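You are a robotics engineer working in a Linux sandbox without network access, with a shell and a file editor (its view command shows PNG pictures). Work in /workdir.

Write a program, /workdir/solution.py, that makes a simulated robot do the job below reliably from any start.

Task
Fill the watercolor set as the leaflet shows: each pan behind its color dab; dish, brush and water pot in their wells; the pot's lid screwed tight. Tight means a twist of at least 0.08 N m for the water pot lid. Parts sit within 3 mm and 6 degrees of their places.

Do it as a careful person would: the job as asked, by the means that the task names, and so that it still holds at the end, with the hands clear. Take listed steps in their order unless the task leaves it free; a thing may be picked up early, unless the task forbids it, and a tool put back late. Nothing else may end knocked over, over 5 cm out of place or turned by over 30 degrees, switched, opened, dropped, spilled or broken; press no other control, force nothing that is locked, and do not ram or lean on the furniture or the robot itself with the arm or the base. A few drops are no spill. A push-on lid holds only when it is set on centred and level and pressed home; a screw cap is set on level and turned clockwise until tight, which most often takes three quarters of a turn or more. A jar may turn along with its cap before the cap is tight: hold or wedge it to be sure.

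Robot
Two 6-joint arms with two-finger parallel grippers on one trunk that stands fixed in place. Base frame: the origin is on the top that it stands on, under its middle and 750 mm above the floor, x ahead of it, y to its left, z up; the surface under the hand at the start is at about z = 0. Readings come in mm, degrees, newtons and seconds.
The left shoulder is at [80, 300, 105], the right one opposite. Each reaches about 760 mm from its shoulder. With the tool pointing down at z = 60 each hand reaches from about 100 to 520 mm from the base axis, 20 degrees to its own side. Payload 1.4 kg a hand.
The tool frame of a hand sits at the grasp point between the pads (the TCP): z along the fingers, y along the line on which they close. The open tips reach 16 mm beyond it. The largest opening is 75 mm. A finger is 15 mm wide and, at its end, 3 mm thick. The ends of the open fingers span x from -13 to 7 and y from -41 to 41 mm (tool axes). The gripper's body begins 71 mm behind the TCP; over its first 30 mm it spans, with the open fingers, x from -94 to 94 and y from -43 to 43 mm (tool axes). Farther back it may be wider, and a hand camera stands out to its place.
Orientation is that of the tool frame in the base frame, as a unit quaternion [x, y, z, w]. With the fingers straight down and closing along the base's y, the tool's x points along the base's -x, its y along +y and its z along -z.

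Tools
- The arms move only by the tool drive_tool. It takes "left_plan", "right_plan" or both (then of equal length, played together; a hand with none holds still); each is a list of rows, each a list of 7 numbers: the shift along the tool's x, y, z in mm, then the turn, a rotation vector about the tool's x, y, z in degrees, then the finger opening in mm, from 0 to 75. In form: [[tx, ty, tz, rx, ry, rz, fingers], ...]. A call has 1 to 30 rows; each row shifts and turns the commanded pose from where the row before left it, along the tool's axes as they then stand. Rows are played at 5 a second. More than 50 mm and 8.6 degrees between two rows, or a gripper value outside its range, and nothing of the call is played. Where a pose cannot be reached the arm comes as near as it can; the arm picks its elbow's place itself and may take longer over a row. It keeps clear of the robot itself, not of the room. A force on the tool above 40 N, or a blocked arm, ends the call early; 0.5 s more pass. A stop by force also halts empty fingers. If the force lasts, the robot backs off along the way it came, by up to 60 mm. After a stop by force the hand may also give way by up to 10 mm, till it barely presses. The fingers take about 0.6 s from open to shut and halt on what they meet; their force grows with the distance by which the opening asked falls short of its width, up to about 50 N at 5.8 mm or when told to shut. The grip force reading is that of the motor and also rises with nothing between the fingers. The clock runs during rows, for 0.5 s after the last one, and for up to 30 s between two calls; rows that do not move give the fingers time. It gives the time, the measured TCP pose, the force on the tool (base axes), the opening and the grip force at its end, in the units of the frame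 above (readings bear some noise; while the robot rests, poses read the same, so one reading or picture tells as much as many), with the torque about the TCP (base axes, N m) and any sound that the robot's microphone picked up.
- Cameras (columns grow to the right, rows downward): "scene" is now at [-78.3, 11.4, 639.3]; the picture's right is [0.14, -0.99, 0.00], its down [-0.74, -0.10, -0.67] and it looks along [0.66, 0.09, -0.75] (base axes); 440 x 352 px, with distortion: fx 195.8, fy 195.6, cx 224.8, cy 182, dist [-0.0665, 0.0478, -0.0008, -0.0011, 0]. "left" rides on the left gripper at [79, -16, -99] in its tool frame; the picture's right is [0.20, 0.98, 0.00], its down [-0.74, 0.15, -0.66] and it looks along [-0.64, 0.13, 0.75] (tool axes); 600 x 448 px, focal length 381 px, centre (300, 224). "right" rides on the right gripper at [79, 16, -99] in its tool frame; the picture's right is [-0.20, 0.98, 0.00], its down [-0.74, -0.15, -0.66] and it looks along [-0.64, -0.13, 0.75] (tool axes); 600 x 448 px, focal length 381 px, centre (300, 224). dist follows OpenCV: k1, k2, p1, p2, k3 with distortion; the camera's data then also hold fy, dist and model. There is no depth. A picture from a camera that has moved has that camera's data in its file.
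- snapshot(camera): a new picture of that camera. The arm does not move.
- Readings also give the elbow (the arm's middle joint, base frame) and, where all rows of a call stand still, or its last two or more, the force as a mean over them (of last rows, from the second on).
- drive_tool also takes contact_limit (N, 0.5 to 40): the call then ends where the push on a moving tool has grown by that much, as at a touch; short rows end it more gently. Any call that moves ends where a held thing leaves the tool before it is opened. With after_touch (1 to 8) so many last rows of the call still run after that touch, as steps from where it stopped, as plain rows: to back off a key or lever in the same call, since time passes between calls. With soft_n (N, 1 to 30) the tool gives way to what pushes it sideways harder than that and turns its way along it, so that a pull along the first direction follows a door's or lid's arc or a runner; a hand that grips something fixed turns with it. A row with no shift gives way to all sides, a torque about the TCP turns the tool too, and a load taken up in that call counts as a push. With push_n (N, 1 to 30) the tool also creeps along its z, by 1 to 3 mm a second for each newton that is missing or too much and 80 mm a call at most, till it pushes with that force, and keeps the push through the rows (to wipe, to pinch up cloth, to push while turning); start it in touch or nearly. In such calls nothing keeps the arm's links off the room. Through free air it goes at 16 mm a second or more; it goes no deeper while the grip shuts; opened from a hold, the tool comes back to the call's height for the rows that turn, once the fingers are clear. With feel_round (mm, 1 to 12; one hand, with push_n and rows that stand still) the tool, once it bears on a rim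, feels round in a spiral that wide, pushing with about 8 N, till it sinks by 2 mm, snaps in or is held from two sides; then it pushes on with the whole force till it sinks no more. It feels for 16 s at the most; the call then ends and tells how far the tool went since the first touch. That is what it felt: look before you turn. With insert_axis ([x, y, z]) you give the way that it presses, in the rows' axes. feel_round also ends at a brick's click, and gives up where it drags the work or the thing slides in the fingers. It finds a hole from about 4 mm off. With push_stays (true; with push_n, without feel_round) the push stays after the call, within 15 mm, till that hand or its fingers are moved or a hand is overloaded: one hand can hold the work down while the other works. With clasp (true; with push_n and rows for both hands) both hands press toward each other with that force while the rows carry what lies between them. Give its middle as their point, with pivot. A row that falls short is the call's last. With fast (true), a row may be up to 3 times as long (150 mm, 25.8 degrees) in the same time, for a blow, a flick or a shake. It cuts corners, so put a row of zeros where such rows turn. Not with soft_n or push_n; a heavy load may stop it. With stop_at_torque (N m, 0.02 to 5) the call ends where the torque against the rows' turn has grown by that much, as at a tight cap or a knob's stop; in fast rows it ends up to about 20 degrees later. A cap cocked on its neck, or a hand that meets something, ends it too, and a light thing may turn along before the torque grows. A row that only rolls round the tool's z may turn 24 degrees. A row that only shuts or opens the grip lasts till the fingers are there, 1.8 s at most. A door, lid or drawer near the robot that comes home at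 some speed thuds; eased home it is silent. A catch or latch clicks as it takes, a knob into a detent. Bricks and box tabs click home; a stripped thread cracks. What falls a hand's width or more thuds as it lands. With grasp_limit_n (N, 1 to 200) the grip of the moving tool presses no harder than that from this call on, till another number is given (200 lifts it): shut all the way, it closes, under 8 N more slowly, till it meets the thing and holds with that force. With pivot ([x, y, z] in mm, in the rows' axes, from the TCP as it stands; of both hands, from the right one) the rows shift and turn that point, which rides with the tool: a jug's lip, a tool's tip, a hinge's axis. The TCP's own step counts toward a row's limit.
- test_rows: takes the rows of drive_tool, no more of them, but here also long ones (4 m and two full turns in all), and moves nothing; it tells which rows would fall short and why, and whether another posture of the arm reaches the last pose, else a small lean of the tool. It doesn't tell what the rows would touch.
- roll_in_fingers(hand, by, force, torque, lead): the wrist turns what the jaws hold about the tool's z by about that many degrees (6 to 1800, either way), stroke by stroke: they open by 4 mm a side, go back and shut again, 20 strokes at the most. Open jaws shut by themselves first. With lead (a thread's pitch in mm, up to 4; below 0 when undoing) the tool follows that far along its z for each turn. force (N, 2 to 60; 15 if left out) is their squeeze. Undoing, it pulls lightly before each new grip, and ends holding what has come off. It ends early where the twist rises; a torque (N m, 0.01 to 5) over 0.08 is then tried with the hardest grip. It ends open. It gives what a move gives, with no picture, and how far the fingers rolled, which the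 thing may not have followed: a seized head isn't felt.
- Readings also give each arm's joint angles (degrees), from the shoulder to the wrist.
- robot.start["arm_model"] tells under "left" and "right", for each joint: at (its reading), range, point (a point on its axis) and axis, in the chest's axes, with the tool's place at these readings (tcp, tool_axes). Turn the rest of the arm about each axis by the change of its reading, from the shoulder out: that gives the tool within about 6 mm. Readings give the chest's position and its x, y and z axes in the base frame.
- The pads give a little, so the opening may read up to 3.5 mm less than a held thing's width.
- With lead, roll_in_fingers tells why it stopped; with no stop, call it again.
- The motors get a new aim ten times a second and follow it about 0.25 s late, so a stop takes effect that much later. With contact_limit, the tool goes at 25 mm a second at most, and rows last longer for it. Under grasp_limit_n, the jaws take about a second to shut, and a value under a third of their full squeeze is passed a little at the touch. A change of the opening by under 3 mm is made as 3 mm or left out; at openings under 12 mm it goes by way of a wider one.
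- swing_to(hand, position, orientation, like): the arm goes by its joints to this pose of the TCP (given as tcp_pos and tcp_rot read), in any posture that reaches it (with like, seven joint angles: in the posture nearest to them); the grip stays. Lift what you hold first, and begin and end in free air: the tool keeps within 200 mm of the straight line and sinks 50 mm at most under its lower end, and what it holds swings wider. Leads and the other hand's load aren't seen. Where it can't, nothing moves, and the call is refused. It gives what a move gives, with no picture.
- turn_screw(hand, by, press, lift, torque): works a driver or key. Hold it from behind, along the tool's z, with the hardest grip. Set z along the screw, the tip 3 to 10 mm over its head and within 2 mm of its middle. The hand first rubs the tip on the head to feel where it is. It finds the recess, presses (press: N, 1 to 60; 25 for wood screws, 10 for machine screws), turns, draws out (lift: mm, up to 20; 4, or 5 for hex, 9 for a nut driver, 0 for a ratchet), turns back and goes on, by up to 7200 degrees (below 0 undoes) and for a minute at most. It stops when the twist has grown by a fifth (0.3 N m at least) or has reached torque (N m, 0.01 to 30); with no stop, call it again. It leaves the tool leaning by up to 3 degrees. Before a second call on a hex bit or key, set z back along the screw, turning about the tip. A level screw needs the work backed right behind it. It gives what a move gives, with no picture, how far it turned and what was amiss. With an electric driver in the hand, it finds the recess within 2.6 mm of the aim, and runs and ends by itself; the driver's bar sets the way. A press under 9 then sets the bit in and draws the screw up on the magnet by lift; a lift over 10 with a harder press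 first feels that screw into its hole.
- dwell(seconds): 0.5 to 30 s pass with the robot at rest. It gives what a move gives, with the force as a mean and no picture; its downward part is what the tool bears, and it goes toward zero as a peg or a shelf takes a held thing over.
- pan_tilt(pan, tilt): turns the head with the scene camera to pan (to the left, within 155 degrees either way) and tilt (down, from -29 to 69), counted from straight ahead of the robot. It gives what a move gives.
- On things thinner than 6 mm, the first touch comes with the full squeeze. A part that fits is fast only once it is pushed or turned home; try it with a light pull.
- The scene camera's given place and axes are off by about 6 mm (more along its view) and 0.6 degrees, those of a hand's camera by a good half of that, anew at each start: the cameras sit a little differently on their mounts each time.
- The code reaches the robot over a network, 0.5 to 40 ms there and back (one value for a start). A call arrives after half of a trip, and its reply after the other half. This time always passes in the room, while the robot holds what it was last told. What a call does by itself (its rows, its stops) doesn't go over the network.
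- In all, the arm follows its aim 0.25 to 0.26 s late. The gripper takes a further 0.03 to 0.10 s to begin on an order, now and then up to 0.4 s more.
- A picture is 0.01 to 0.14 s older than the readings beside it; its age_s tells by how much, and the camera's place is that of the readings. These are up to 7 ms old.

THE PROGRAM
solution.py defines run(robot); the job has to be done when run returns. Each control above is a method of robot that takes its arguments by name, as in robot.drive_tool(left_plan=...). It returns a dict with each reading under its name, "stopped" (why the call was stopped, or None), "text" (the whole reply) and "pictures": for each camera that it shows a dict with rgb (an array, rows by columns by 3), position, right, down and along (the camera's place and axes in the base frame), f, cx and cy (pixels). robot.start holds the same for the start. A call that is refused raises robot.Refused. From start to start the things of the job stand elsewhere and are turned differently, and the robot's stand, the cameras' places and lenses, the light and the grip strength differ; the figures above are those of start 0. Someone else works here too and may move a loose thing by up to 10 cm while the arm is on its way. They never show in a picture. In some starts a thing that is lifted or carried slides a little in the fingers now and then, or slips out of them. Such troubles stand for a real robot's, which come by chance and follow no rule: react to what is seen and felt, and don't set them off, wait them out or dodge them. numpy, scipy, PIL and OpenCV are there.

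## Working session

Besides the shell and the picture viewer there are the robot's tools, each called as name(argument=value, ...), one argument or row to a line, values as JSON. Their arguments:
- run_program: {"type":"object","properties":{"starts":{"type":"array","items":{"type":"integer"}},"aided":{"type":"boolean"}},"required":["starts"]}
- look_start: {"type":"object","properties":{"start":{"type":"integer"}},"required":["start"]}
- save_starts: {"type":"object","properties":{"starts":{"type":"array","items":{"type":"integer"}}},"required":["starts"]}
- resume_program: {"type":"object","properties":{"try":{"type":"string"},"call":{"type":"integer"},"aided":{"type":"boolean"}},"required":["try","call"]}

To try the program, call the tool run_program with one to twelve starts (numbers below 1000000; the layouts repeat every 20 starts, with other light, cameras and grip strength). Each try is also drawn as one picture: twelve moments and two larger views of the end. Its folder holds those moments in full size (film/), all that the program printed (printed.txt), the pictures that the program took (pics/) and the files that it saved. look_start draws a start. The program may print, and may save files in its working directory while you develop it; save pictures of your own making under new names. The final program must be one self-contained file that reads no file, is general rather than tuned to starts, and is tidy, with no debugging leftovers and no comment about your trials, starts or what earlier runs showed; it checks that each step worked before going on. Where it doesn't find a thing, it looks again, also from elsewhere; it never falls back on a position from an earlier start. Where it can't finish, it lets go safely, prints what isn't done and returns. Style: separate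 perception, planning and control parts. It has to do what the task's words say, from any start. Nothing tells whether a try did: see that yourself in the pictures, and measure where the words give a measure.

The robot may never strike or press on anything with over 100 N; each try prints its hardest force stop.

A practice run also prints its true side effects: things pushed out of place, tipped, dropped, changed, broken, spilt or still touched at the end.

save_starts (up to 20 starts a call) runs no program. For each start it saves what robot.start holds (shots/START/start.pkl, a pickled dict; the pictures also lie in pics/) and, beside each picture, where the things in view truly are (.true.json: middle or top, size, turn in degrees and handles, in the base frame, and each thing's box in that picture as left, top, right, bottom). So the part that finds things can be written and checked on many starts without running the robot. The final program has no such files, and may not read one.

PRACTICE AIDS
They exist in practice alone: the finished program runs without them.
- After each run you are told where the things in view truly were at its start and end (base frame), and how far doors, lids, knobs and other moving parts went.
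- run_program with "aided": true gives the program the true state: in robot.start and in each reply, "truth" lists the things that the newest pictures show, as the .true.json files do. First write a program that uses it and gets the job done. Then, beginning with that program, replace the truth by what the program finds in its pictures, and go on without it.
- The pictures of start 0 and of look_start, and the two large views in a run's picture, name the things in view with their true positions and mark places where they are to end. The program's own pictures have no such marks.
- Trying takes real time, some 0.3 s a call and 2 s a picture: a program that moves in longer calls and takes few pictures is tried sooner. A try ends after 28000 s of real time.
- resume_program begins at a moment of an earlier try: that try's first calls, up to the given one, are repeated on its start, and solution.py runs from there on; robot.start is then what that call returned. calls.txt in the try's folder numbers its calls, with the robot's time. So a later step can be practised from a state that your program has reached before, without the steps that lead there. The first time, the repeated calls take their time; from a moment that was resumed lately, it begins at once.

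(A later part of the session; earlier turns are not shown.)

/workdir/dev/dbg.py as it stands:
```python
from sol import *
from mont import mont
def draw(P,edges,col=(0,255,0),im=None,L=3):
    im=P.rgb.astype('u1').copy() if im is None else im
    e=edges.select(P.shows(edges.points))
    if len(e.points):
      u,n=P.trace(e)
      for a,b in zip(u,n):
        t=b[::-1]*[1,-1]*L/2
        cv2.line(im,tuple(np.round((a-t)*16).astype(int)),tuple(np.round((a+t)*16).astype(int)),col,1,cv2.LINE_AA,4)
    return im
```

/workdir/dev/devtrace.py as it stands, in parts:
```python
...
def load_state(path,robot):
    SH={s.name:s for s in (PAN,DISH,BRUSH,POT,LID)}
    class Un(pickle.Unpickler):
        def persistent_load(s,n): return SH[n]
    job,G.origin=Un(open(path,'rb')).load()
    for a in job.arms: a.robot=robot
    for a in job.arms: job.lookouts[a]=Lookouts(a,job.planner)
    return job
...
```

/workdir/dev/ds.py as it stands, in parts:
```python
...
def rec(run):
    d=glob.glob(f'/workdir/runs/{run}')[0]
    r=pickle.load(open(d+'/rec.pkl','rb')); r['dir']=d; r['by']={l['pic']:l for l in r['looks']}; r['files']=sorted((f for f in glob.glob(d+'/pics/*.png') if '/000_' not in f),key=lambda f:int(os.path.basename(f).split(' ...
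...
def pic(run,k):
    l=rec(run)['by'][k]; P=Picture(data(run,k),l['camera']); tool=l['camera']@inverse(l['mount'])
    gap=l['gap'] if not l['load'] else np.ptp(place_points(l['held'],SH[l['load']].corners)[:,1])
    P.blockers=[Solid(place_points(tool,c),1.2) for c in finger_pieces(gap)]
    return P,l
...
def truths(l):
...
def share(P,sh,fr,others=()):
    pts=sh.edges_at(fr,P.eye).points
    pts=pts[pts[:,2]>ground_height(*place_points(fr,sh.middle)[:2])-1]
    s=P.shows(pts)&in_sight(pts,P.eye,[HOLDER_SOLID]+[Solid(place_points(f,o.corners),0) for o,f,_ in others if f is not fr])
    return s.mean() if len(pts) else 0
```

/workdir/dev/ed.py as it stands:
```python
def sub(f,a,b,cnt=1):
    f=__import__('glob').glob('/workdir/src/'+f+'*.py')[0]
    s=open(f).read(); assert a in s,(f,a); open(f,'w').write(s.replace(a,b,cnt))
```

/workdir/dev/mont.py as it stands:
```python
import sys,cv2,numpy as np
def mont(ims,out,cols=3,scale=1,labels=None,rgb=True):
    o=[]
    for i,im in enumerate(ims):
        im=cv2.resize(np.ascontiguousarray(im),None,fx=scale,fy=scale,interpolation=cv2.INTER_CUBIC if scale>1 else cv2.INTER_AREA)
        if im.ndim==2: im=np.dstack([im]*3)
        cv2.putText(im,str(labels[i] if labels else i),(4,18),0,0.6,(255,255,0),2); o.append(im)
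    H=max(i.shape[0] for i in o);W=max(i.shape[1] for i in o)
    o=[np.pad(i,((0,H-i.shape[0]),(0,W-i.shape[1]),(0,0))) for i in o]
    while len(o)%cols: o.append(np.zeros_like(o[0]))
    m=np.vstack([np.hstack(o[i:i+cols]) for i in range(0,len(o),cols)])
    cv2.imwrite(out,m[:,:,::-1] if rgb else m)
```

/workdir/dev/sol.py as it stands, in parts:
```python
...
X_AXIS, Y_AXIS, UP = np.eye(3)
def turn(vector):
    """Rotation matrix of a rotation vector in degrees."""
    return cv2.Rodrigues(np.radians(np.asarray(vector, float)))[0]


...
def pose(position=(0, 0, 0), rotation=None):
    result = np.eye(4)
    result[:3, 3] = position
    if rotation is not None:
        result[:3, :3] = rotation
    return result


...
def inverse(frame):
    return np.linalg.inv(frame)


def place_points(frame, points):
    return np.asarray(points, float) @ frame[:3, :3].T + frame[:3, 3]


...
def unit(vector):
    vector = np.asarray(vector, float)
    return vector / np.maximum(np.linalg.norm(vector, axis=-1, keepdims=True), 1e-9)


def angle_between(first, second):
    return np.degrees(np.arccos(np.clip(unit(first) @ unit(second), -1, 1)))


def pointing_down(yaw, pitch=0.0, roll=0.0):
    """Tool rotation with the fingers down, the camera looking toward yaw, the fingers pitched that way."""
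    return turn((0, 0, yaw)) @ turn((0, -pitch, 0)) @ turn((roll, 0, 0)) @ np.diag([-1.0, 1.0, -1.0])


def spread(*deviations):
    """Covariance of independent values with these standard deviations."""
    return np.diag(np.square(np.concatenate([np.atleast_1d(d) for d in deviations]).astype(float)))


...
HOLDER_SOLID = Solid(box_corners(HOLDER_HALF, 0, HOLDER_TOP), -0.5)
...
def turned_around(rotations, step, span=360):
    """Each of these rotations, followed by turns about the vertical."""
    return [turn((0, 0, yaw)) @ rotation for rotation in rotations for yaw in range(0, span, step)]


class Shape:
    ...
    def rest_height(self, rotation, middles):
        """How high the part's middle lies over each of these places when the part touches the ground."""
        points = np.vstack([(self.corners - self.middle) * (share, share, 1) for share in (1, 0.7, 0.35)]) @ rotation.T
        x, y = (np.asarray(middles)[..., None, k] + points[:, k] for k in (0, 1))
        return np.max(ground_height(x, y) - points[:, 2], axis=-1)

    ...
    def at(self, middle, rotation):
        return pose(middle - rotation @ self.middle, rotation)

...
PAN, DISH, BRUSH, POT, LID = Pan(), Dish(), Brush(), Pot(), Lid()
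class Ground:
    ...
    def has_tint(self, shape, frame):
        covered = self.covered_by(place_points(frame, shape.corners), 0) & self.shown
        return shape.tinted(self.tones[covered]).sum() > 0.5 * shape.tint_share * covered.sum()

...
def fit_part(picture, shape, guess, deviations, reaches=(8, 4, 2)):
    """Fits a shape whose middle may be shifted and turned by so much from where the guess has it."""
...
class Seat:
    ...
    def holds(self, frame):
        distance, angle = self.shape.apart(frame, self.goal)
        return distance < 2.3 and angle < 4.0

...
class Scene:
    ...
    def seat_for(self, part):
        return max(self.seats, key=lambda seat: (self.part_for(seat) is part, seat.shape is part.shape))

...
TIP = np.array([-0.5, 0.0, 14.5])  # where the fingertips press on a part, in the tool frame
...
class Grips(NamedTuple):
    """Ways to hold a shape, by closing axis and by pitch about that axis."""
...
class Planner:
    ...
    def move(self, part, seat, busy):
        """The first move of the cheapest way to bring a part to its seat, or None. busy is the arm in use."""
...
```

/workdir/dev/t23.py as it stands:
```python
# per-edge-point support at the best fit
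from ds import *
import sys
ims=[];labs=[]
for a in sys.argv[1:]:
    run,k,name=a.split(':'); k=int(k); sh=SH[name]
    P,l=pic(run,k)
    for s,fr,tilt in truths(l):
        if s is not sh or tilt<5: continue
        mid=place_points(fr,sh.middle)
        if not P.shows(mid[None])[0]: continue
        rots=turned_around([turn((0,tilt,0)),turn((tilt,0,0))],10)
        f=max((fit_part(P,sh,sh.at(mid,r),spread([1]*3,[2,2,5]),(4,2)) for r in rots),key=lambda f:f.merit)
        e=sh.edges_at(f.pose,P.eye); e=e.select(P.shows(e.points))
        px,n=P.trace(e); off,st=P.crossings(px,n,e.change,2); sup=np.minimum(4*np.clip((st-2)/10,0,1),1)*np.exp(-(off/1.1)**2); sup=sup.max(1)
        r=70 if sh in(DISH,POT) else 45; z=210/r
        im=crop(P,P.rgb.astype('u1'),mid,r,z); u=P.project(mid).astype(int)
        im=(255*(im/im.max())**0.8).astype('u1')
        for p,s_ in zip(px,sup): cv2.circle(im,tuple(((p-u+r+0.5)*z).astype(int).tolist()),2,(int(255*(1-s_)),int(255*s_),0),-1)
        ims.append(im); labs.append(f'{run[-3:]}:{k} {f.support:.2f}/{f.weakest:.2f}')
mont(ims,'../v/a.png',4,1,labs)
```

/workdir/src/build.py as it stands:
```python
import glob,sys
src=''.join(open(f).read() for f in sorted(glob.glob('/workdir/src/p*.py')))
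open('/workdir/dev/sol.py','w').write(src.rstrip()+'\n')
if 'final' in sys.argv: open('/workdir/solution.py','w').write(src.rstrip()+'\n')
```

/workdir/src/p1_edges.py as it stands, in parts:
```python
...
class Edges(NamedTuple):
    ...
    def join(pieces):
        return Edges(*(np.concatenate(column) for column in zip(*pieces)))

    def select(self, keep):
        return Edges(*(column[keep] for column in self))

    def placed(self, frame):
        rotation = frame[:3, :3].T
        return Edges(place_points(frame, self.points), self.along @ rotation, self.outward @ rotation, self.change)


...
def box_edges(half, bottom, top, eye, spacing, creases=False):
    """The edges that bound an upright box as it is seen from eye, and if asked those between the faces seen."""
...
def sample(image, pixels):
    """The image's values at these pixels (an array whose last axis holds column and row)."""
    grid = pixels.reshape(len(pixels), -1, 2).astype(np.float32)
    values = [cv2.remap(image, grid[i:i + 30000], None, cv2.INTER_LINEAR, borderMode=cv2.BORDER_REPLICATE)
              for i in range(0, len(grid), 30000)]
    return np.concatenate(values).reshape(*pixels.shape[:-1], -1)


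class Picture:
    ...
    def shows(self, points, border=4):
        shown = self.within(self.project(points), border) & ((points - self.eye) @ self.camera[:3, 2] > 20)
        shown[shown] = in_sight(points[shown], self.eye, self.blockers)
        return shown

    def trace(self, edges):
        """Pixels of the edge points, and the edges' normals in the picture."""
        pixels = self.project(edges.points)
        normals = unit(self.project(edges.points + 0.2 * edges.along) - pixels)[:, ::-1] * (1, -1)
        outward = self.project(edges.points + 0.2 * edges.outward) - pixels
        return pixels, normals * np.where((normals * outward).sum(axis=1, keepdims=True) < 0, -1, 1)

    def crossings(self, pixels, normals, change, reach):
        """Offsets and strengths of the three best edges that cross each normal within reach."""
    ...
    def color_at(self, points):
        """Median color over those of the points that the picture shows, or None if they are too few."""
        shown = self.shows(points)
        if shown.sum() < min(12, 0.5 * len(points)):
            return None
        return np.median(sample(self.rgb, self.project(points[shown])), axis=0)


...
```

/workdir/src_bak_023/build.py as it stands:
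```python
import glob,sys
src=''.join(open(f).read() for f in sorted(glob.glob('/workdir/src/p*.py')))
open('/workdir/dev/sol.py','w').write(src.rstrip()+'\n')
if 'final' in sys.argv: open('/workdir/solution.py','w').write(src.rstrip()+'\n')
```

```bash
cd /workdir/dev; cat > t24.py <<'E'
# mean clipped contrast of the marked face, for parts whose true tilt is 0 or 180
import sys
from ds import *
rows=[]
for run in sys.argv[1:]:
    r=rec(run)
    for l in r['looks'][::3] if '025' not in run else r['looks']:
        if l['truth'] is None or l['origin'] is None: continue
        try: P,l=pic(run,l['pic'])
        except Exception: continue
        T=truths(l)
        P.blockers+= [HOLDER_SOLID]
        for i,(sh,fr,tilt) in enumerate(T):
            if sh not in (PAN,DISH,LID) or tilt not in (0,180): continue
            mid=place_points(fr,sh.middle); d=np.linalg.norm(mid-P.eye)
            if d>300 or share(P,sh,fr,T)<0.85: continue
            if l['load']==sh.name and np.linalg.norm(mid-(l['camera']@inverse(l['mount']))[:3,3])<30: continue
            f=fit_part(P,sh,fr,spread([1]*3,[1,1,2]),(4,2)); 
            if f.support<0.45: continue
            fr=f.pose
            view=place_points(inverse(fr),P.eye)-sh.middle
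            q=(abs(view[2])-sh.height/2)/(view@view)
            mark=sh.mark.placed(fr@sh.flipped if sh is LID else fr); mark=mark.select(P.shows(mark.points))
            if len(mark.points)<0.6*len(sh.mark.points): continue
            px,n=P.trace(mark)
            c=P.crossings(px,n,mark.change,2)[1][:,0]/(sample(P.rgb,px).mean(axis=1)+10)
            col=P.color_at(place_points(fr,np.array([[x,y,sh.height] for x in (-8,-3,3,8) for y in (-5,0,5)],float)))
            rows.append((run,l['pic'],sh.name,tilt,d,q,f.support,c.clip(0,0.15).mean(),col,mid))
    rec.cache_clear()
pickle.dump(rows,open(f'face2_{sys.argv[1]}.pkl','wb'))
E
rm -f face2_*; (python3 t24.py 025_start60 025_start110 025_start119 024_start74 024_start102 016_start23 017_start40 017_start44 &  python3 t24.py 024_start118 024_start119 024_start123 024_start139 016_start27 017_start46 017_start48 017_start49 017_start50; wait)
python3 - <<'E'
import pickle,glob,numpy as np
rows=sum([pickle.load(open(f,'rb')) for f in glob.glob('face2_*.pkl')],[])
np.set_printoptions(precision=3,suppress=True,linewidth=200)
for name in ('pan','dish','lid'):
  for tilt in (0,180):
    for lo,hi in ((1/380,1/300),(1/300,1/220),(1/220,1)):
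        v=np.array([r[7] for r in rows if r[2]==name and r[3]==tilt and lo<=r[5]<hi])
        if len(v): print(name,tilt,round(1/lo),len(v),np.percentile(v,[0,1,5,50,95,99,100]))
for r in rows:
    if r[5]>1/380 and r[3]==0 and (r[2]=='pan' and r[7]<0.06 or r[2]=='dish' and r[7]<0.022 or r[2]=='lid' and r[7]>0.07): print(r)
E
```

```text
pan 0 380 237 [0.076 0.083 0.096 0.15  0.15  0.15  0.15 ]
pan 0 300 466 [0.069 0.094 0.124 0.15  0.15  0.15  0.15 ]
pan 0 220 469 [0.063 0.093 0.126 0.15  0.15  0.15  0.15 ]
pan 180 380 9 [0.005 0.005 0.006 0.01  0.027 0.031 0.033]
pan 180 300 19 [0.006 0.006 0.007 0.01  0.02  0.021 0.021]
pan 180 220 5 [0.011 0.011 0.011 0.019 0.022 0.023 0.023]
dish 0 380 4 [0.089 0.09  0.094 0.127 0.13  0.131 0.131]
dish 0 300 23 [0.057 0.061 0.077 0.12  0.135 0.141 0.143]
dish 0 220 19 [0.029 0.03  0.031 0.094 0.129 0.13  0.13 ]
dish 180 300 1 [0.005 0.005 0.005 0.005 0.005 0.005 0.005]
dish 180 220 1 [0.003 0.003 0.003 0.003 0.003 0.003 0.003]
lid 0 380 10 [0.01  0.01  0.011 0.016 0.039 0.042 0.043]
lid 0 300 15 [0.002 0.003 0.003 0.011 0.029 0.033 0.034]
lid 0 220 18 [0.004 0.004 0.005 0.013 0.017 0.017 0.017]
lid 180 300 6 [0.15 0.15 0.15 0.15 0.15 0.15 0.15]
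```

```bash
cd /workdir/dev; python3 - <<'E'
from ed import sub
sub('p4','PAINT, 0.055','PAINT, 0.048')
sub('p4','BRIGHTER, 20), 0.018','BRIGHTER, 20), 0.014')
sub('p4','''        care = 0.0 if fit.pose[2, 2] > 0.99 else 0.05 if shape is POT else 0.1
''','''        flat = np.abs(fit.pose[2, :3]).max() > 0.99
        care = 0.0 if fit.pose[2, 2] > 0.99 else 0.04 if flat or shape is POT else 0.1
''')
sub('p4','''        if shape is PAN and np.abs(fit.pose[2, :3]).max() < 0.99 and unit(eye)[2] < 0.4:
            return False
        return self.has_tint(shape, fit.pose)
''','''        if shape is PAN and not flat and unit(eye)[2] < 0.4:
            return False
        return self.has_tint(shape, fit.pose)
''')
E
cd ..; python3 src/build.py; cd dev; time (python3 t14.py 1 025_start60 025_start110 > /tmp/a.txt & python3 t14.py 1 025_start119 '018*' > /tmp/b.txt; wait); cat /tmp/a.txt /tmp/b.txt | cut -c1-200
```

```text
miss 025_start110 80 pan [-16. 361.  23.] 90 d224 [(14, 90)]
false 025_start110 80 pan [-16.94 353.48  34.18] [ 1.   -0.    0.01]
miss 025_start110 87 pan [-66. 360.  23.] 90 d202 [(9, 90)]
false 025_start110 87 pan [-67.92 354.92  30.71] [ 1.   -0.01 -0.01]
miss 025_start110 88 pan [-66. 360.  23.] 90 d242 [(11, 91)]
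false 025_start110 88 pan [-67.51 352.28  30.8 ] [ 1.   -0.   -0.01]
miss 025_start110 91 pan [-66. 360.  23.] 90 d174 []
miss 025_start110 98 pan [-67. 361.  19.] 180 d260 [(1, 0)]
miss 025_start60 67 pan [ 27. 270.  19.] 0 d255 []
false 025_start60 67 lid [ 23.51 270.55  30.48] [0.61 0.06 0.79]
miss 025_start60 75 pan [ 27. 270.  19.] 0 d258 []
false 025_start60 75 lid [ 24.75 271.92  29.28] [0.6  0.06 0.79]
[('false', 5), (('dish', 0, True), 3), (('lid', 0, True), 1), (('lid', 90, True), 9), (('pan', 0, False), 2), (('pan', 0, True), 77), (('pan', 180, False), 1), (('pan', 180, True), 28), (('pan', 90, F
miss 018_start60 32 pan [ 38. 152.  25.] 112 d230 []
miss 018_start60 33 pan [ 38. 152.  25.] 112 d195 []
miss 018_start60 34 pan [ 38. 152.  25.] 112 d220 []
miss 018_start60 35 pan [ 38. 152.  25.] 112 d199 [(0, 71)]
miss 018_start60 36 pan [ 38. 152.  25.] 112 d210 []
miss 018_start60 37 pan [ 38. 152.  25.] 112 d218 []
miss 018_start60 38 pan [ 38. 152.  25.] 112 d218 [(2, 70)]
miss 018_start60 41 pan [ 38. 152.  25.] 112 d200 []
miss 018_start60 52 pan [ 38. 152.  25.] 112 d237 [(3, 71)]
miss 018_start60 53 pan [ 38. 152.  25.] 112 d204 []
miss 018_start60 53 pan [-65. 255.  19.] 0 d223 []
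miss 018_start60 65 pan [ 38. 152.  25.] 112 d242 []
miss 018_start60 93 pan [ 38. 152.  25.] 112 d229 []
miss 018_start60 97 pan [ 38. 152.  25.] 111 d197 []
miss 018_start60 128 pan [ 38. 152.  25.] 111 d243 []
miss 018_start60 138 pan [ 38. 152.  25.] 111 d220 []
miss 018_start60 151 pan [ 38. 152.  25.] 111 d229 []
miss 018_start60 162 pan [ 38. 152.  25.] 111 d232 []
miss 018_start60 163 pan [ 38. 152.  25.] 111 d235 []
miss 018_start60 168 pan [ 38. 152.  25.] 111 d229 []
miss 018_start60 174 pan [ 38. 152.  25.] 111 d224 []
miss 018_start60 187 pan [ 38. 152.  25.] 111 d229 []
miss 018_start60 191 pan [ 38. 152.  25.] 111 d218 []
miss 018_start60 192 pan [ 38. 152.  25.] 111 d201 []
miss 018_start60 223 pan [ 38. 152.  25.] 111 d217 []
miss 018_start60 228 pan [ 38. 152.  25.] 111 d256 []
miss 018_start60 259 pan [ 38. 151.  24.] 105 d172 []
miss 018_start60 282 pan [ 38. 152.  23.] 90 d213 [(7, 90)]
miss 018_start60 284 pan [ 38. 152.  23.] 90 d171 []
miss 018_start70 104 dish [ -42.7 -147.    32. ] 33 d175 []
miss 018_start75 42 pan [-14.7 239.   23. ] 90 d180 []
miss 018_start75 44 pan [-16.7 303.   19. ] 180 d171 [(1, 0)]
miss 018_start75 45 pan [-16.7 303.   19. ] 180 d242 [(1, 0)]
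miss 025_start119 38 lid [  36. -359.   29.] 90 d203 []
miss 025_start119 39 lid [  36. -359.   29.] 90 d166 []
miss 025_start119 59 water pot [  36. -239.   30.] 90 d168 [(11, 83)]
false 025_start119 59 water pot [  30.36 -229.9    31.69] [-0.49  0.87  0.12]
miss 025_start119 67 pan [  15. -190.   19.] 0 d184 []
miss 025_start119 79 pan [-17. 359.  23.] 90 d217 [(15, 91)]
false 025_start119 79 pan [-16.31 350.18  34.73] [ 1.    0.01 -0.01]
miss 025_start119 83 pan [-66. 299.  23.] 90 d175 []
miss 025_start119 88 pan [-66. 299.  23.] 90 d189 []
[('false', 2), (('dish', 0, True), 2), (('dish', 180, True), 2), (('dish', 45, False), 1), (('dish', 90, True), 6), (('lid', 180, True), 6), (('lid', 90, False), 2), (('lid', 90, True), 4), (('pan', 0
real	5m7.328s
user	7m39.701s
sys	0m3.589s
```

```bash
cd /workdir; grep -n "care" src/p4_shapes.py; grep -n "mark_contrast" src/p4_shapes.py; tail -1 /tmp/a.txt; tail -1 /tmp/b.txt
```

```text
321:        care = 0.0 if fit.pose[2, 2] > 0.99 else 0.04 if flat or shape is POT else 0.1
322:        least_count = ((0.7 if expected is None else 0.5) + care) * len(shape.model(fit.pose)(eye).points)
324:            care = care / 2 - 0.06
325:        if fit.support < 0.7 + care or fit.weakest < 0.38 + care or fit.count < least_count:
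20:    mark, mark_contrast = None, 0.0                # an inner edge that tells its top from its underside
70:        seen = contrasts.clip(0, 0.15).mean() > self.mark_contrast
109:    mark, mark_contrast = PAINT, 0.048
131:    mark, mark_contrast = ring_edges((0, 0), 22.9, 14.3, BRIGHTER, 20), 0.014
146:    mark, mark_contrast = ring_edges((0, 0), 13.6, 0.2, BRIGHTER, 20), 0.08
[('false', 5), (('dish', 0, True), 3), (('lid', 0, True), 1), (('lid', 90, True), 9), (('pan', 0, False), 2), (('pan', 0, True), 77), (('pan', 180, False), 1), (('pan', 180, True), 28), (('pan', 90, False), 4), (('pan', 90, True), 21), (('water pot', 0, True), 1), (('water pot', 180, True), 5), (('water pot', 90, True), 13)] 187.3412573337555
[('false', 2), (('dish', 0, True), 2), (('dish', 180, True), 2), (('dish', 45, False), 1), (('dish', 90, True), 6), (('lid', 180, True), 6), (('lid', 90, False), 2), (('lid', 90, True), 4), (('pan', 0, False), 2), (('pan', 0, True), 100), (('pan', 180, False), 2), (('pan', 180, True), 9), (('pan', 90, False), 32), (('pan', 90, True), 22), (('water pot', 0, True), 2), (('water pot', 180, True), 6), (('water pot', 90, False), 1), (('water pot', 90, True), 6)] 306.5313274860382
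```

```bash
cd /workdir/dev; python3 t23.py 025_start110:80:pan 025_start110:87:pan 025_start110:91:pan 025_start119:83:pan 025_start119:88:pan 018_start75:42:pan 018_start60:284:pan 018_start60:36:pan
```

```text
(no output)
```

View /workdir/v/a.png

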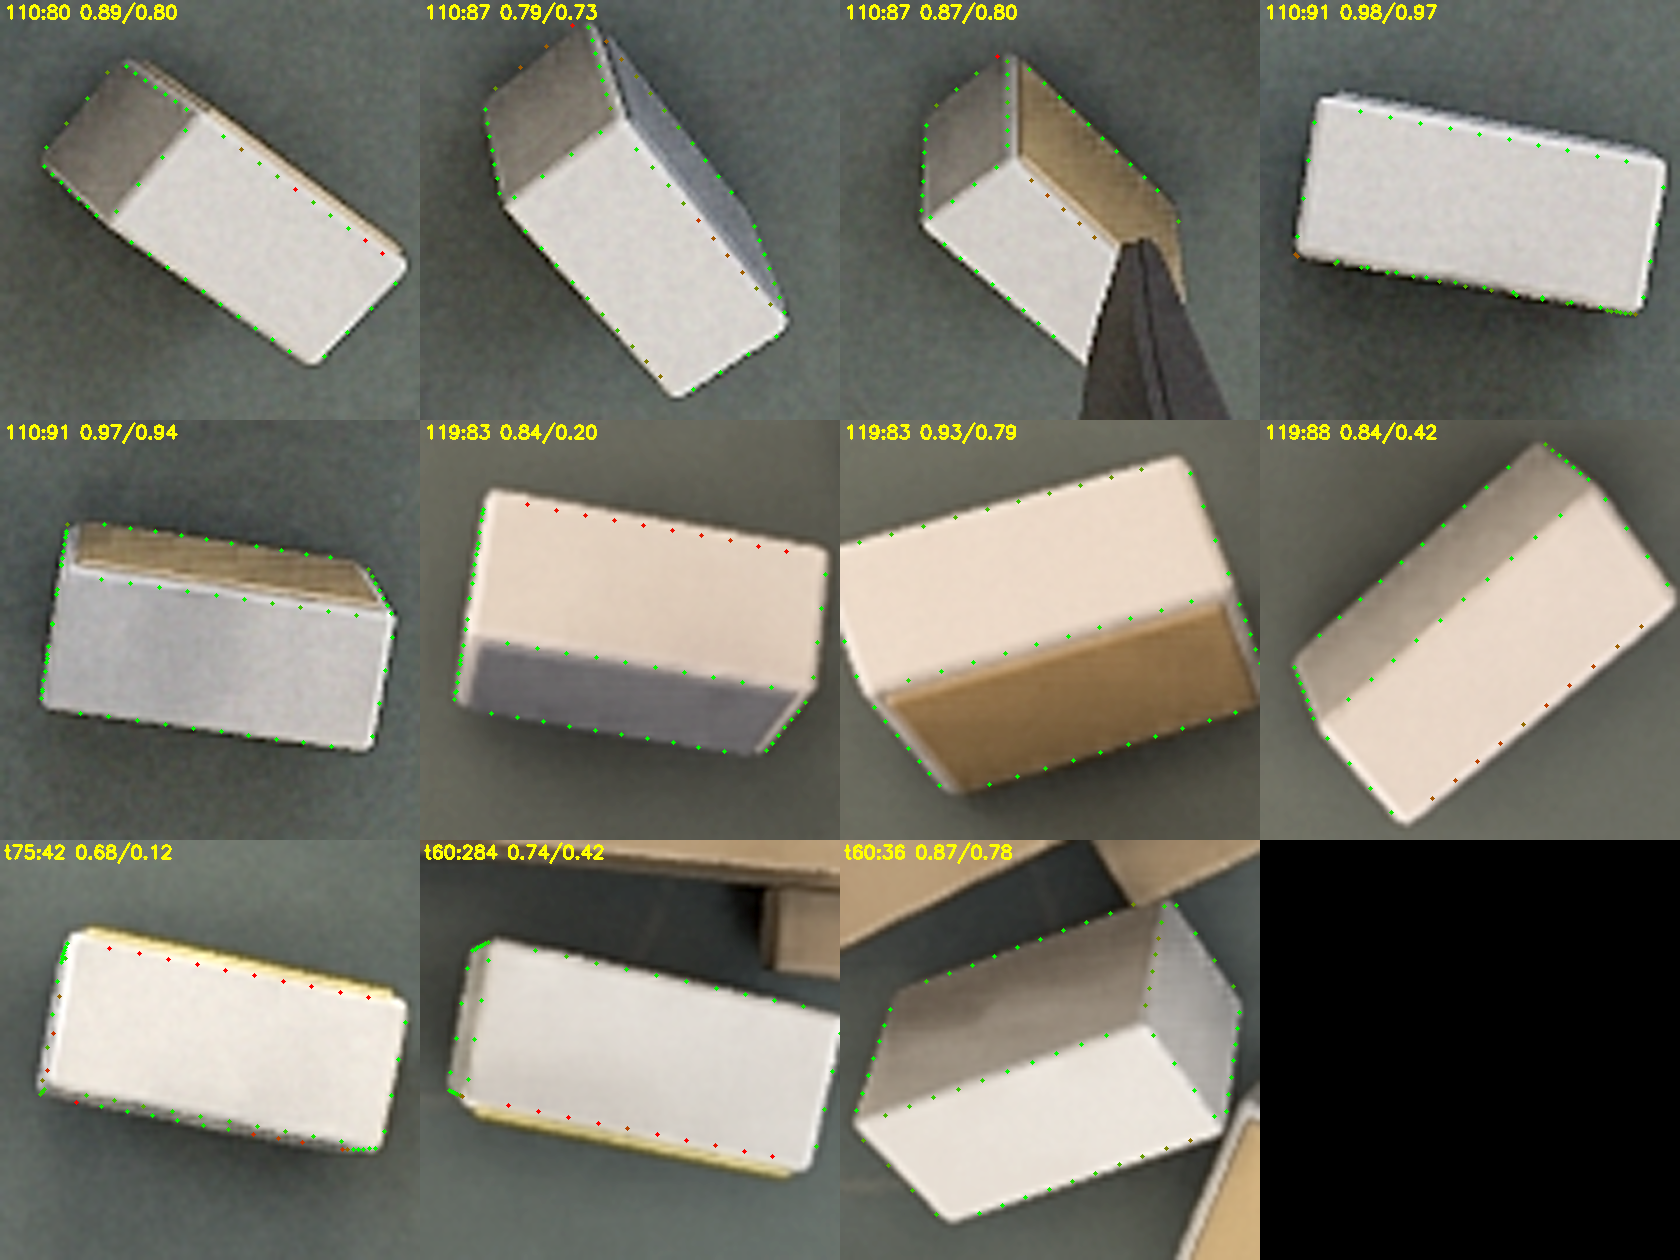

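```bash
cd /workdir/dev; python3 - <<'E'
from ed import sub
sub('p4','box_edges(self.half, 0.3, self.height - 0.4, eye, 3, True)','box_edges(self.half, 0, self.height, eye, 3, True)')
E
cd ..; python3 src/build.py; cd dev; cat t16.py; python3 t16.py pan 025_start110:80 025_start110:87 025_start110:91 018_start60:36 018_start60:284 2>&1 | cut -c1-200 | head -90
```

```text
from ds import *
import sys,sol
name=sys.argv[1]; sh=SH[name]
old=sol.fit_resting; fits=[]
def fr(P,s,g):
    f=old(P,s,g); fits.append(f); return f
sol.fit_resting=fr
oi=Ground._identify
def ident(self,s,cells):
    fits.clear(); r=oi(self,s,cells)
    if s is sh: print('   cand',cells.mean(axis=0)[:2].round(),len(cells),r is not None,[(f'{f.support:.2f}/{f.weakest:.2f}',place_points(f.pose,s.middle).round().tolist(),round(angle_between(f.pose[:3,2],UP))) for f in sorted(fits,key=lambda f:-f.support)[:2]])
    return r
Ground._identify=ident
ims=[]
for a in sys.argv[2:]:
    run,k=a.split(':'); k=int(k); print(a)
    P,l=pic(run,k); g=Ground(P,l['board'])
    t=sh.tinted(g.tones)&g.shown; im=np.dstack([t*255,(t&g.notable)*255,g.shown*90]).astype('u1')
    ys,xs=np.nonzero(g.shown); ims.append(cv2.resize(np.pad(im,((0,200),(0,300),(0,0)))[ys.min():ys.min()+200,xs.min():xs.min()+300],(600,400)))
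    sc=Scene(); sc.observe(g)
mont(ims,'/workdir/v/a.png',3,1,sys.argv[2:])
025_start110:80
   cand [-17. 370.] 135 True [('0.92/0.90', [-17.0, 357.0, 28.0], 89), ('0.86/0.67', [-17.0, 355.0, 30.0], 90)]
   cand [ 89. 193.] 92 True [('0.95/0.74', [95.0, 190.0, 19.0], 0), ('0.95/0.74', [95.0, 190.0, 19.0], 0)]
   cand [-56. 326.] 50 False [('0.79/0.75', [-54.0, 312.0, 29.0], 94), ('0.78/0.51', [-59.0, 316.0, 29.0], 87)]
   cand [ 88. 253.] 48 False [('0.98/0.97', [95.0, 255.0, 19.0], 0), ('0.98/0.97', [95.0, 255.0, 19.0], 0)]
   cand [ 13. 255.] 41 True [('0.91/0.82', [15.0, 255.0, 19.0], 0), ('0.91/0.82', [15.0, 255.0, 19.0], 0)]
   cand [ 10. 320.] 40 True [('0.96/0.82', [15.0, 320.0, 19.0], 0), ('0.96/0.82', [15.0, 320.0, 19.0], 0)]
   cand [ 80. 321.] 35 False [('0.98/0.98', [81.0, 331.0, 19.0], 0), ('0.98/0.98', [81.0, 331.0, 19.0], 0)]
025_start110:87
   cand [-63. 368.] 139 True [('0.93/0.75', [-66.0, 359.0, 23.0], 90), ('0.93/0.75', [-66.0, 359.0, 23.0], 90)]
   cand [-131.  425.] 94 False [('0.63/0.13', [-125.0, 412.0, 21.0], 105), ('0.63/0.14', [-125.0, 412.0, 21.0], 75)]
   cand [ -8. 364.] 90 True [('0.89/0.80', [-16.0, 361.0, 23.0], 90), ('0.89/0.80', [-16.0, 361.0, 23.0], 90)]
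   cand [ 85. 259.] 93 True [('0.96/0.89', [96.0, 255.0, 19.0], 0), ('0.96/0.89', [96.0, 255.0, 19.0], 0)]
   cand [  8. 257.] 73 True [('0.92/0.83', [15.0, 255.0, 19.0], 0), ('0.92/0.83', [15.0, 255.0, 19.0], 0)]
   cand [  3. 316.] 62 True [('0.93/0.91', [15.0, 320.0, 19.0], 0), ('0.93/0.91', [15.0, 320.0, 19.0], 0)]
   cand [ 73. 328.] 46 True [('0.98/0.84', [81.0, 331.0, 19.0], 0), ('0.98/0.84', [81.0, 331.0, 19.0], 0)]
025_start110:91
   cand [-67. 361.] 143 True [('0.90/0.87', [-66.0, 360.0, 23.0], 90), ('0.90/0.87', [-66.0, 360.0, 23.0], 90)]
   cand [-13. 362.] 138 True [('0.91/0.68', [-17.0, 361.0, 23.0], 90), ('0.91/0.69', [-17.0, 361.0, 23.0], 90)]
   cand [-131.  436.] 100 False [('0.47/0.13', [-123.0, 441.0, 22.0], 92), ('0.29/0.11', [-120.0, 425.0, 28.0], 90)]
   cand [-66. 261.] 65 True [('0.93/0.77', [-65.0, 255.0, 19.0], 0), ('0.93/0.77', [-65.0, 255.0, 19.0], 0)]
   cand [  1. 258.] 42 False [('0.91/0.60', [15.0, 255.0, 19.0], 0), ('0.74/0.22', [4.0, 252.0, 22.0], 84)]
018_start60:36
   cand [ 42. 159.] 150 False [('0.46/0.34', [39.0, 155.0, 23.0], 90), ('0.44/0.28', [39.0, 156.0, 23.0], 90)]
   cand [-78. 325.] 78 False [('0.71/0.36', [-69.0, 313.0, 19.0], 0), ('0.69/0.22', [-70.0, 315.0, 19.0], 0)]
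   cand [-173.  258.] 68 False [('0.23/0.01', [-170.0, 245.0, 10.0], 23), ('0.13/0.01', [-169.0, 252.0, 11.0], 90)]
   cand [ 18. 273.] 61 False [('0.97/0.93', [27.0, 269.0, 19.0], 0), ('0.96/0.80', [27.0, 271.0, 19.0], 0)]
   cand [-66. 194.] 44 True [('0.97/0.81', [-65.0, 190.0, 19.0], 0), ('0.97/0.81', [-65.0, 190.0, 19.0], 0)]
   cand [ 96. 192.] 31 True [('0.95/0.87', [95.0, 190.0, 19.0], 0), ('0.95/0.87', [95.0, 190.0, 19.0], 0)]
   cand [-93. 255.] 38 False [('0.45/0.09', [-98.0, 258.0, 8.0], 9), ('0.39/0.08', [-97.0, 254.0, 21.0], 92)]
   cand [ 15. 191.] 24 True [('0.97/0.89', [22.0, 182.0, 19.0], 0), ('0.97/0.89', [22.0, 182.0, 19.0], 0)]
018_start60:284
   cand [-70. 193.] 173 True [('0.95/0.74', [-66.0, 191.0, 19.0], 0), ('0.95/0.74', [-66.0, 191.0, 19.0], 0)]
   cand [ 36. 152.] 133 False [('0.89/0.36', [42.0, 152.0, 26.0], 89), ('0.88/0.33', [42.0, 152.0, 26.0], 89)]
   cand [-103.  203.] 42 False [('0.33/0.08', [-85.0, 193.0, 28.0], 90), ('0.31/0.06', [-95.0, 200.0, 23.0], 90)]
   cand [-103.  245.] 42 False [('0.28/0.06', [-95.0, 236.0, 23.0], 90), ('0.24/0.03', [-90.0, 236.0, 19.0], 0)]
   cand [ -7. 116.] 28 False [('0.93/0.87', [-5.0, 112.0, 32.0], 1), ('0.93/0.89', [-5.0, 112.0, 32.0], 1)]
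   cand [-103.  278.] 23 False [('0.25/0.05', [-90.0, 268.0, 19.0], 0), ('0.23/0.06', [-95.0, 266.0, 23.0], 90)]
```

```bash
cd /workdir/dev; python3 - <<'E'
from ed import sub
sub('p4','''(turned_around([turn((22, 0, 0)), turn((0, 22, 0))], 15)''','''(turned_around([turn((22, 0, 0)), turn((0, 22, 0)), turn((68, 0, 0))], 15)''')
sub('p4','return flat if flat.support > free.support - 0.08 else free','return flat if flat.support > free.support - (0.08 if lowest == 2 else 0.15) else free')
sub('p6','''        tools = [[pose(UP * (shape.height / 2 if axis[2, 1] > 0.5 else shape.grip_height), axis @ pointing_down(0, pitch))
                  @ pose(-TIP) for pitch in range(0, 360, 10)] for axis, _ in axes]
        return Grips(np.array(tools), [width for _, width in axes])
''','''        rotations = [[axis @ pointing_down(0, pitch) for pitch in range(0, 360, 10)] for axis, _ in axes]
        shallow = UP * shape.grip_height - shape.middle
        tools = [[pose(shape.middle - rotation[2, 2] * shallow, rotation) @ pose(-TIP) for rotation in row]
                 for row in rotations]
        return Grips(np.array(tools), [width for _, width in axes])
''')
sub('p6','if part.pose[2, 2] < 0.7 and not shape.round:','if part.pose[2, 2] < 0.7:')
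E
cd ..; python3 src/build.py; cd dev; ls ../runs/024_start74/state_* | head -30 | tr '\n' ' '
cat > t25.py <<'E'
# can the planner turn parts over?
import sys,time,glob
from ds import *
import devtrace
run=sys.argv[1]; f=sorted(glob.glob(f'/workdir/runs/{run}/state_*.pkl'),key=lambda f:int(f.split('_')[-1][:-4]))[int(sys.argv[2])]
job=devtrace.load_state(f,None); sc=job.scene; rng=np.random.default_rng(int(sys.argv[3]))
for sh in (PAN,DISH,POT,LID):
  for rot in ((180,0,0),(90,0,0))+(((0,90,0),) if sh is PAN else ()):
    out=[]
    for trial in range(4):
        part=[p for p in sc.parts if p.shape is sh and not sc.seat_for(p).holds(p.pose)][0]; seat=sc.seat_for(part); old=part.pose
        while True:
            spot=np.r_[rng.uniform(-90,110),rng.uniform(170,400)*rng.choice([-1,1]),20]
            if min(np.linalg.norm(p.middle-spot) for p in sc.parts if p is not part)>55: break
        R=turn((0,0,rng.uniform(0,360)))@turn(rot); part.pose=sh.at(np.r_[spot[:2],sh.rest_height(R,spot)],R)
        s=f'{spot[:2].round()}:'; t=time.time()
        for step in range(6):
            m=job.planner.move(part,seat,None)
            if m is None: s+=' NONE'; break
            s+=f' {m.arm.hand[0]}{angle_between((m.start@m.grip)[:3,2],-UP):.0f}>{angle_between((m.target@m.grip)[:3,2],-UP):.0f}'
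            if m.rest is None: break
            part.pose=m.rest
        part.pose=old; out.append(s+f' ({time.time()-t:.0f}s)')
    print(sh.name,rot,' | '.join(out),flush=True)
E
time (python3 t25.py 024_start74 4 0 > /tmp/a.txt & python3 t25.py 024_start119 4 1 > /tmp/b.txt; wait); cat /tmp/a.txt /tmp/b.txt
```

```text
../runs/024_start74/state_109.pkl ../runs/024_start74/state_129.pkl ../runs/024_start74/state_149.pkl ../runs/024_start74/state_167.pkl ../runs/024_start74/state_188.pkl ../runs/024_start74/state_206.pkl ../runs/024_start74/state_224.pkl ../runs/024_start74/state_242.pkl ../runs/024_start74/state_261.pkl ../runs/024_start74/state_282.pkl ../runs/024_start74/state_303.pkl ../runs/024_start74/state_323.pkl ../runs/024_start74/state_343.pkl ../runs/024_start74/state_362.pkl ../runs/024_start74/state_38.pkl ../runs/024_start74/state_417.pkl ../runs/024_start74/state_503.pkl pan (180, 0, 0) [  37. -232.]: r30>40 l40>30 l0>0 (4s) | [ 31. 338.]: l30>40 r30>40 l0>0 (4s) | [ 73. 171.]: l30>40 r30>40 l0>0 (4s) | [  83. -295.]: l30>40 r30>40 l0>0 (4s)
pan (90, 0, 0) [  -5. -177.]: l40>30 l0>0 (2s) | [  39. -312.]: l30>40 l0>0 (2s) | [ 40. 328.]: l0>0 l30>40 l0>0 (4s) | [ 88. 385.]: l20>50 l0>0 (2s)
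pan (0, 90, 0) [ -26. -307.]: l40>30 l0>0 (2s) | [ -12. -375.]: r30>40 l0>0 (2s) | [-44. 182.]: l30>40 l0>0 (2s) | [-50. 191.]: l30>40 l0>0 (2s)
dish (180, 0, 0) [  -2. -390.]: r40>30 l40>30 r0>0 (1s) | [  34. -399.]: r40>30 l40>30 r0>0 (1s) | [   2. -344.]: r40>30 l40>30 r0>0 (1s) | [  67. -265.]: r30>40 l40>30 r0>0 (1s)
dish (90, 0, 0) [106. 390.]: l10>10 r40>30 r0>0 (1s) | [ 70. 382.]: l41>40 r0>0 (1s) | [  -1. -384.]: r40>30 r0>0 (1s) | [ 103. -299.]: r0>0 l40>30 r0>0 (1s)
water pot (180, 0, 0) [ -7. 358.]: l40>30 l30>40 l0>0 (1s) | [ 29. 365.]: l40>30 l30>40 l0>0 (1s) | [ -14. -269.]: l40>30 l30>40 l0>0 (1s) | [ 44. 390.]: l40>30 l30>40 l0>0 (1s)
water pot (90, 0, 0) [ 60. 368.]: l20>50 l10>10 (0s) | [-72. 396.]: l20>50 l0>0 (0s) | [  26. -309.]: r40>30 l0>0 (0s) | [ -77. -337.]: l40>30 l0>0 (0s)
lid (180, 0, 0) [  85. -279.]: l30>40 r40>30 l0>0 (3s) | [  63. -381.]: r30>40 l40>30 l0>0 (3s) | [  37. -284.]: l30>40 r40>30 l0>0 (3s) | [ -26. -334.]: l30>40 r40>30 l0>0 (3s)
lid (90, 0, 0) [  11. -352.]: l40>30 l0>0 (1s) | [ -51. -356.]: l40>30 l0>0 (2s) | [ 93. 185.]: l40>30 l0>0 (2s) | [ -5. 372.]: l40>30 l0>0 (2s)
pan (180, 0, 0) [ 100. -242.]: r30>40 l30>40 l0>0 (4s) | [ -38. -343.]: r30>40 l30>40 l0>0 (4s) | [  7. 396.]: l40>30 r30>40 l0>0 (4s) | [ -58. -393.]: r30>40 l40>30 l0>0 (3s)
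pan (90, 0, 0) [ 35. 349.]: l30>40 l0>0 (2s) | [ 93. 179.]: l20>50 l0>0 (2s) | [  78. -287.]: l40>30 l0>0 (2s) | [ -52. -355.]: r40>30 l0>0 (2s)
pan (0, 90, 0) [  81. -368.]: r0>0 l30>40 l0>0 (4s) | [  39. -336.]: r30>40 l0>0 (2s) | [ 71. 392.]: l0>0 l30>40 l0>0 (3s) | [  6. 376.]: l30>40 l0>0 (2s)
dish (180, 0, 0) [ -85. -325.]: l30>40 r40>30 r0>0 (0s) | [ -48. -361.]: r40>30 r30>40 r0>0 (0s) | [ -11. -171.]: r40>30 r30>40 r0>0 (0s) | [  -6. -194.]: l30>40 r40>30 r0>0 (0s)
dish (90, 0, 0) [ 25. 393.]: l0>15 r40>30 r0>0 (0s) | [  94. -329.]: r33>40 r0>0 (0s) | [  15. -204.]: l40>30 r0>0 (0s) | [-31. 365.]: l40>30 r0>0 (0s)
water pot (180, 0, 0) [ -44. -363.]: r40>30 l40>30 l0>0 (1s) | [-11. 386.]: l40>30 r40>30 l0>0 (1s) | [  62. -253.]: r40>30 l40>30 l0>0 (1s) | [ 91. 174.]: l30>40 r40>30 l0>0 (1s)
water pot (90, 0, 0) [ -38. -365.]: r40>30 l0>0 (0s) | [  71. -315.]: r40>30 l0>0 (0s) | [ -45. -299.]: l40>30 l0>0 (0s) | [  68. -309.]: l40>30 l0>0 (1s)
lid (180, 0, 0) [ 103. -294.]: r30>40 l40>30 l0>0 (3s) | [ 16. 311.]: l30>40 r40>30 l0>0 (3s) | [  45. -301.]: l30>40 r40>30 l0>0 (3s) | [  44. -364.]: r30>40 l40>30 l0>0 (3s)
lid (90, 0, 0) [  -4. -328.]: l40>30 l0>0 (1s) | [ -71. -392.]: r41>40 l0>0 (1s) | [ -22. -200.]: l30>40 l0>0 (1s) | [  85. -266.]: r30>40 l0>0 (1s)
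real	1m16.364s
user	2m18.677s
sys	0m0.423s
```

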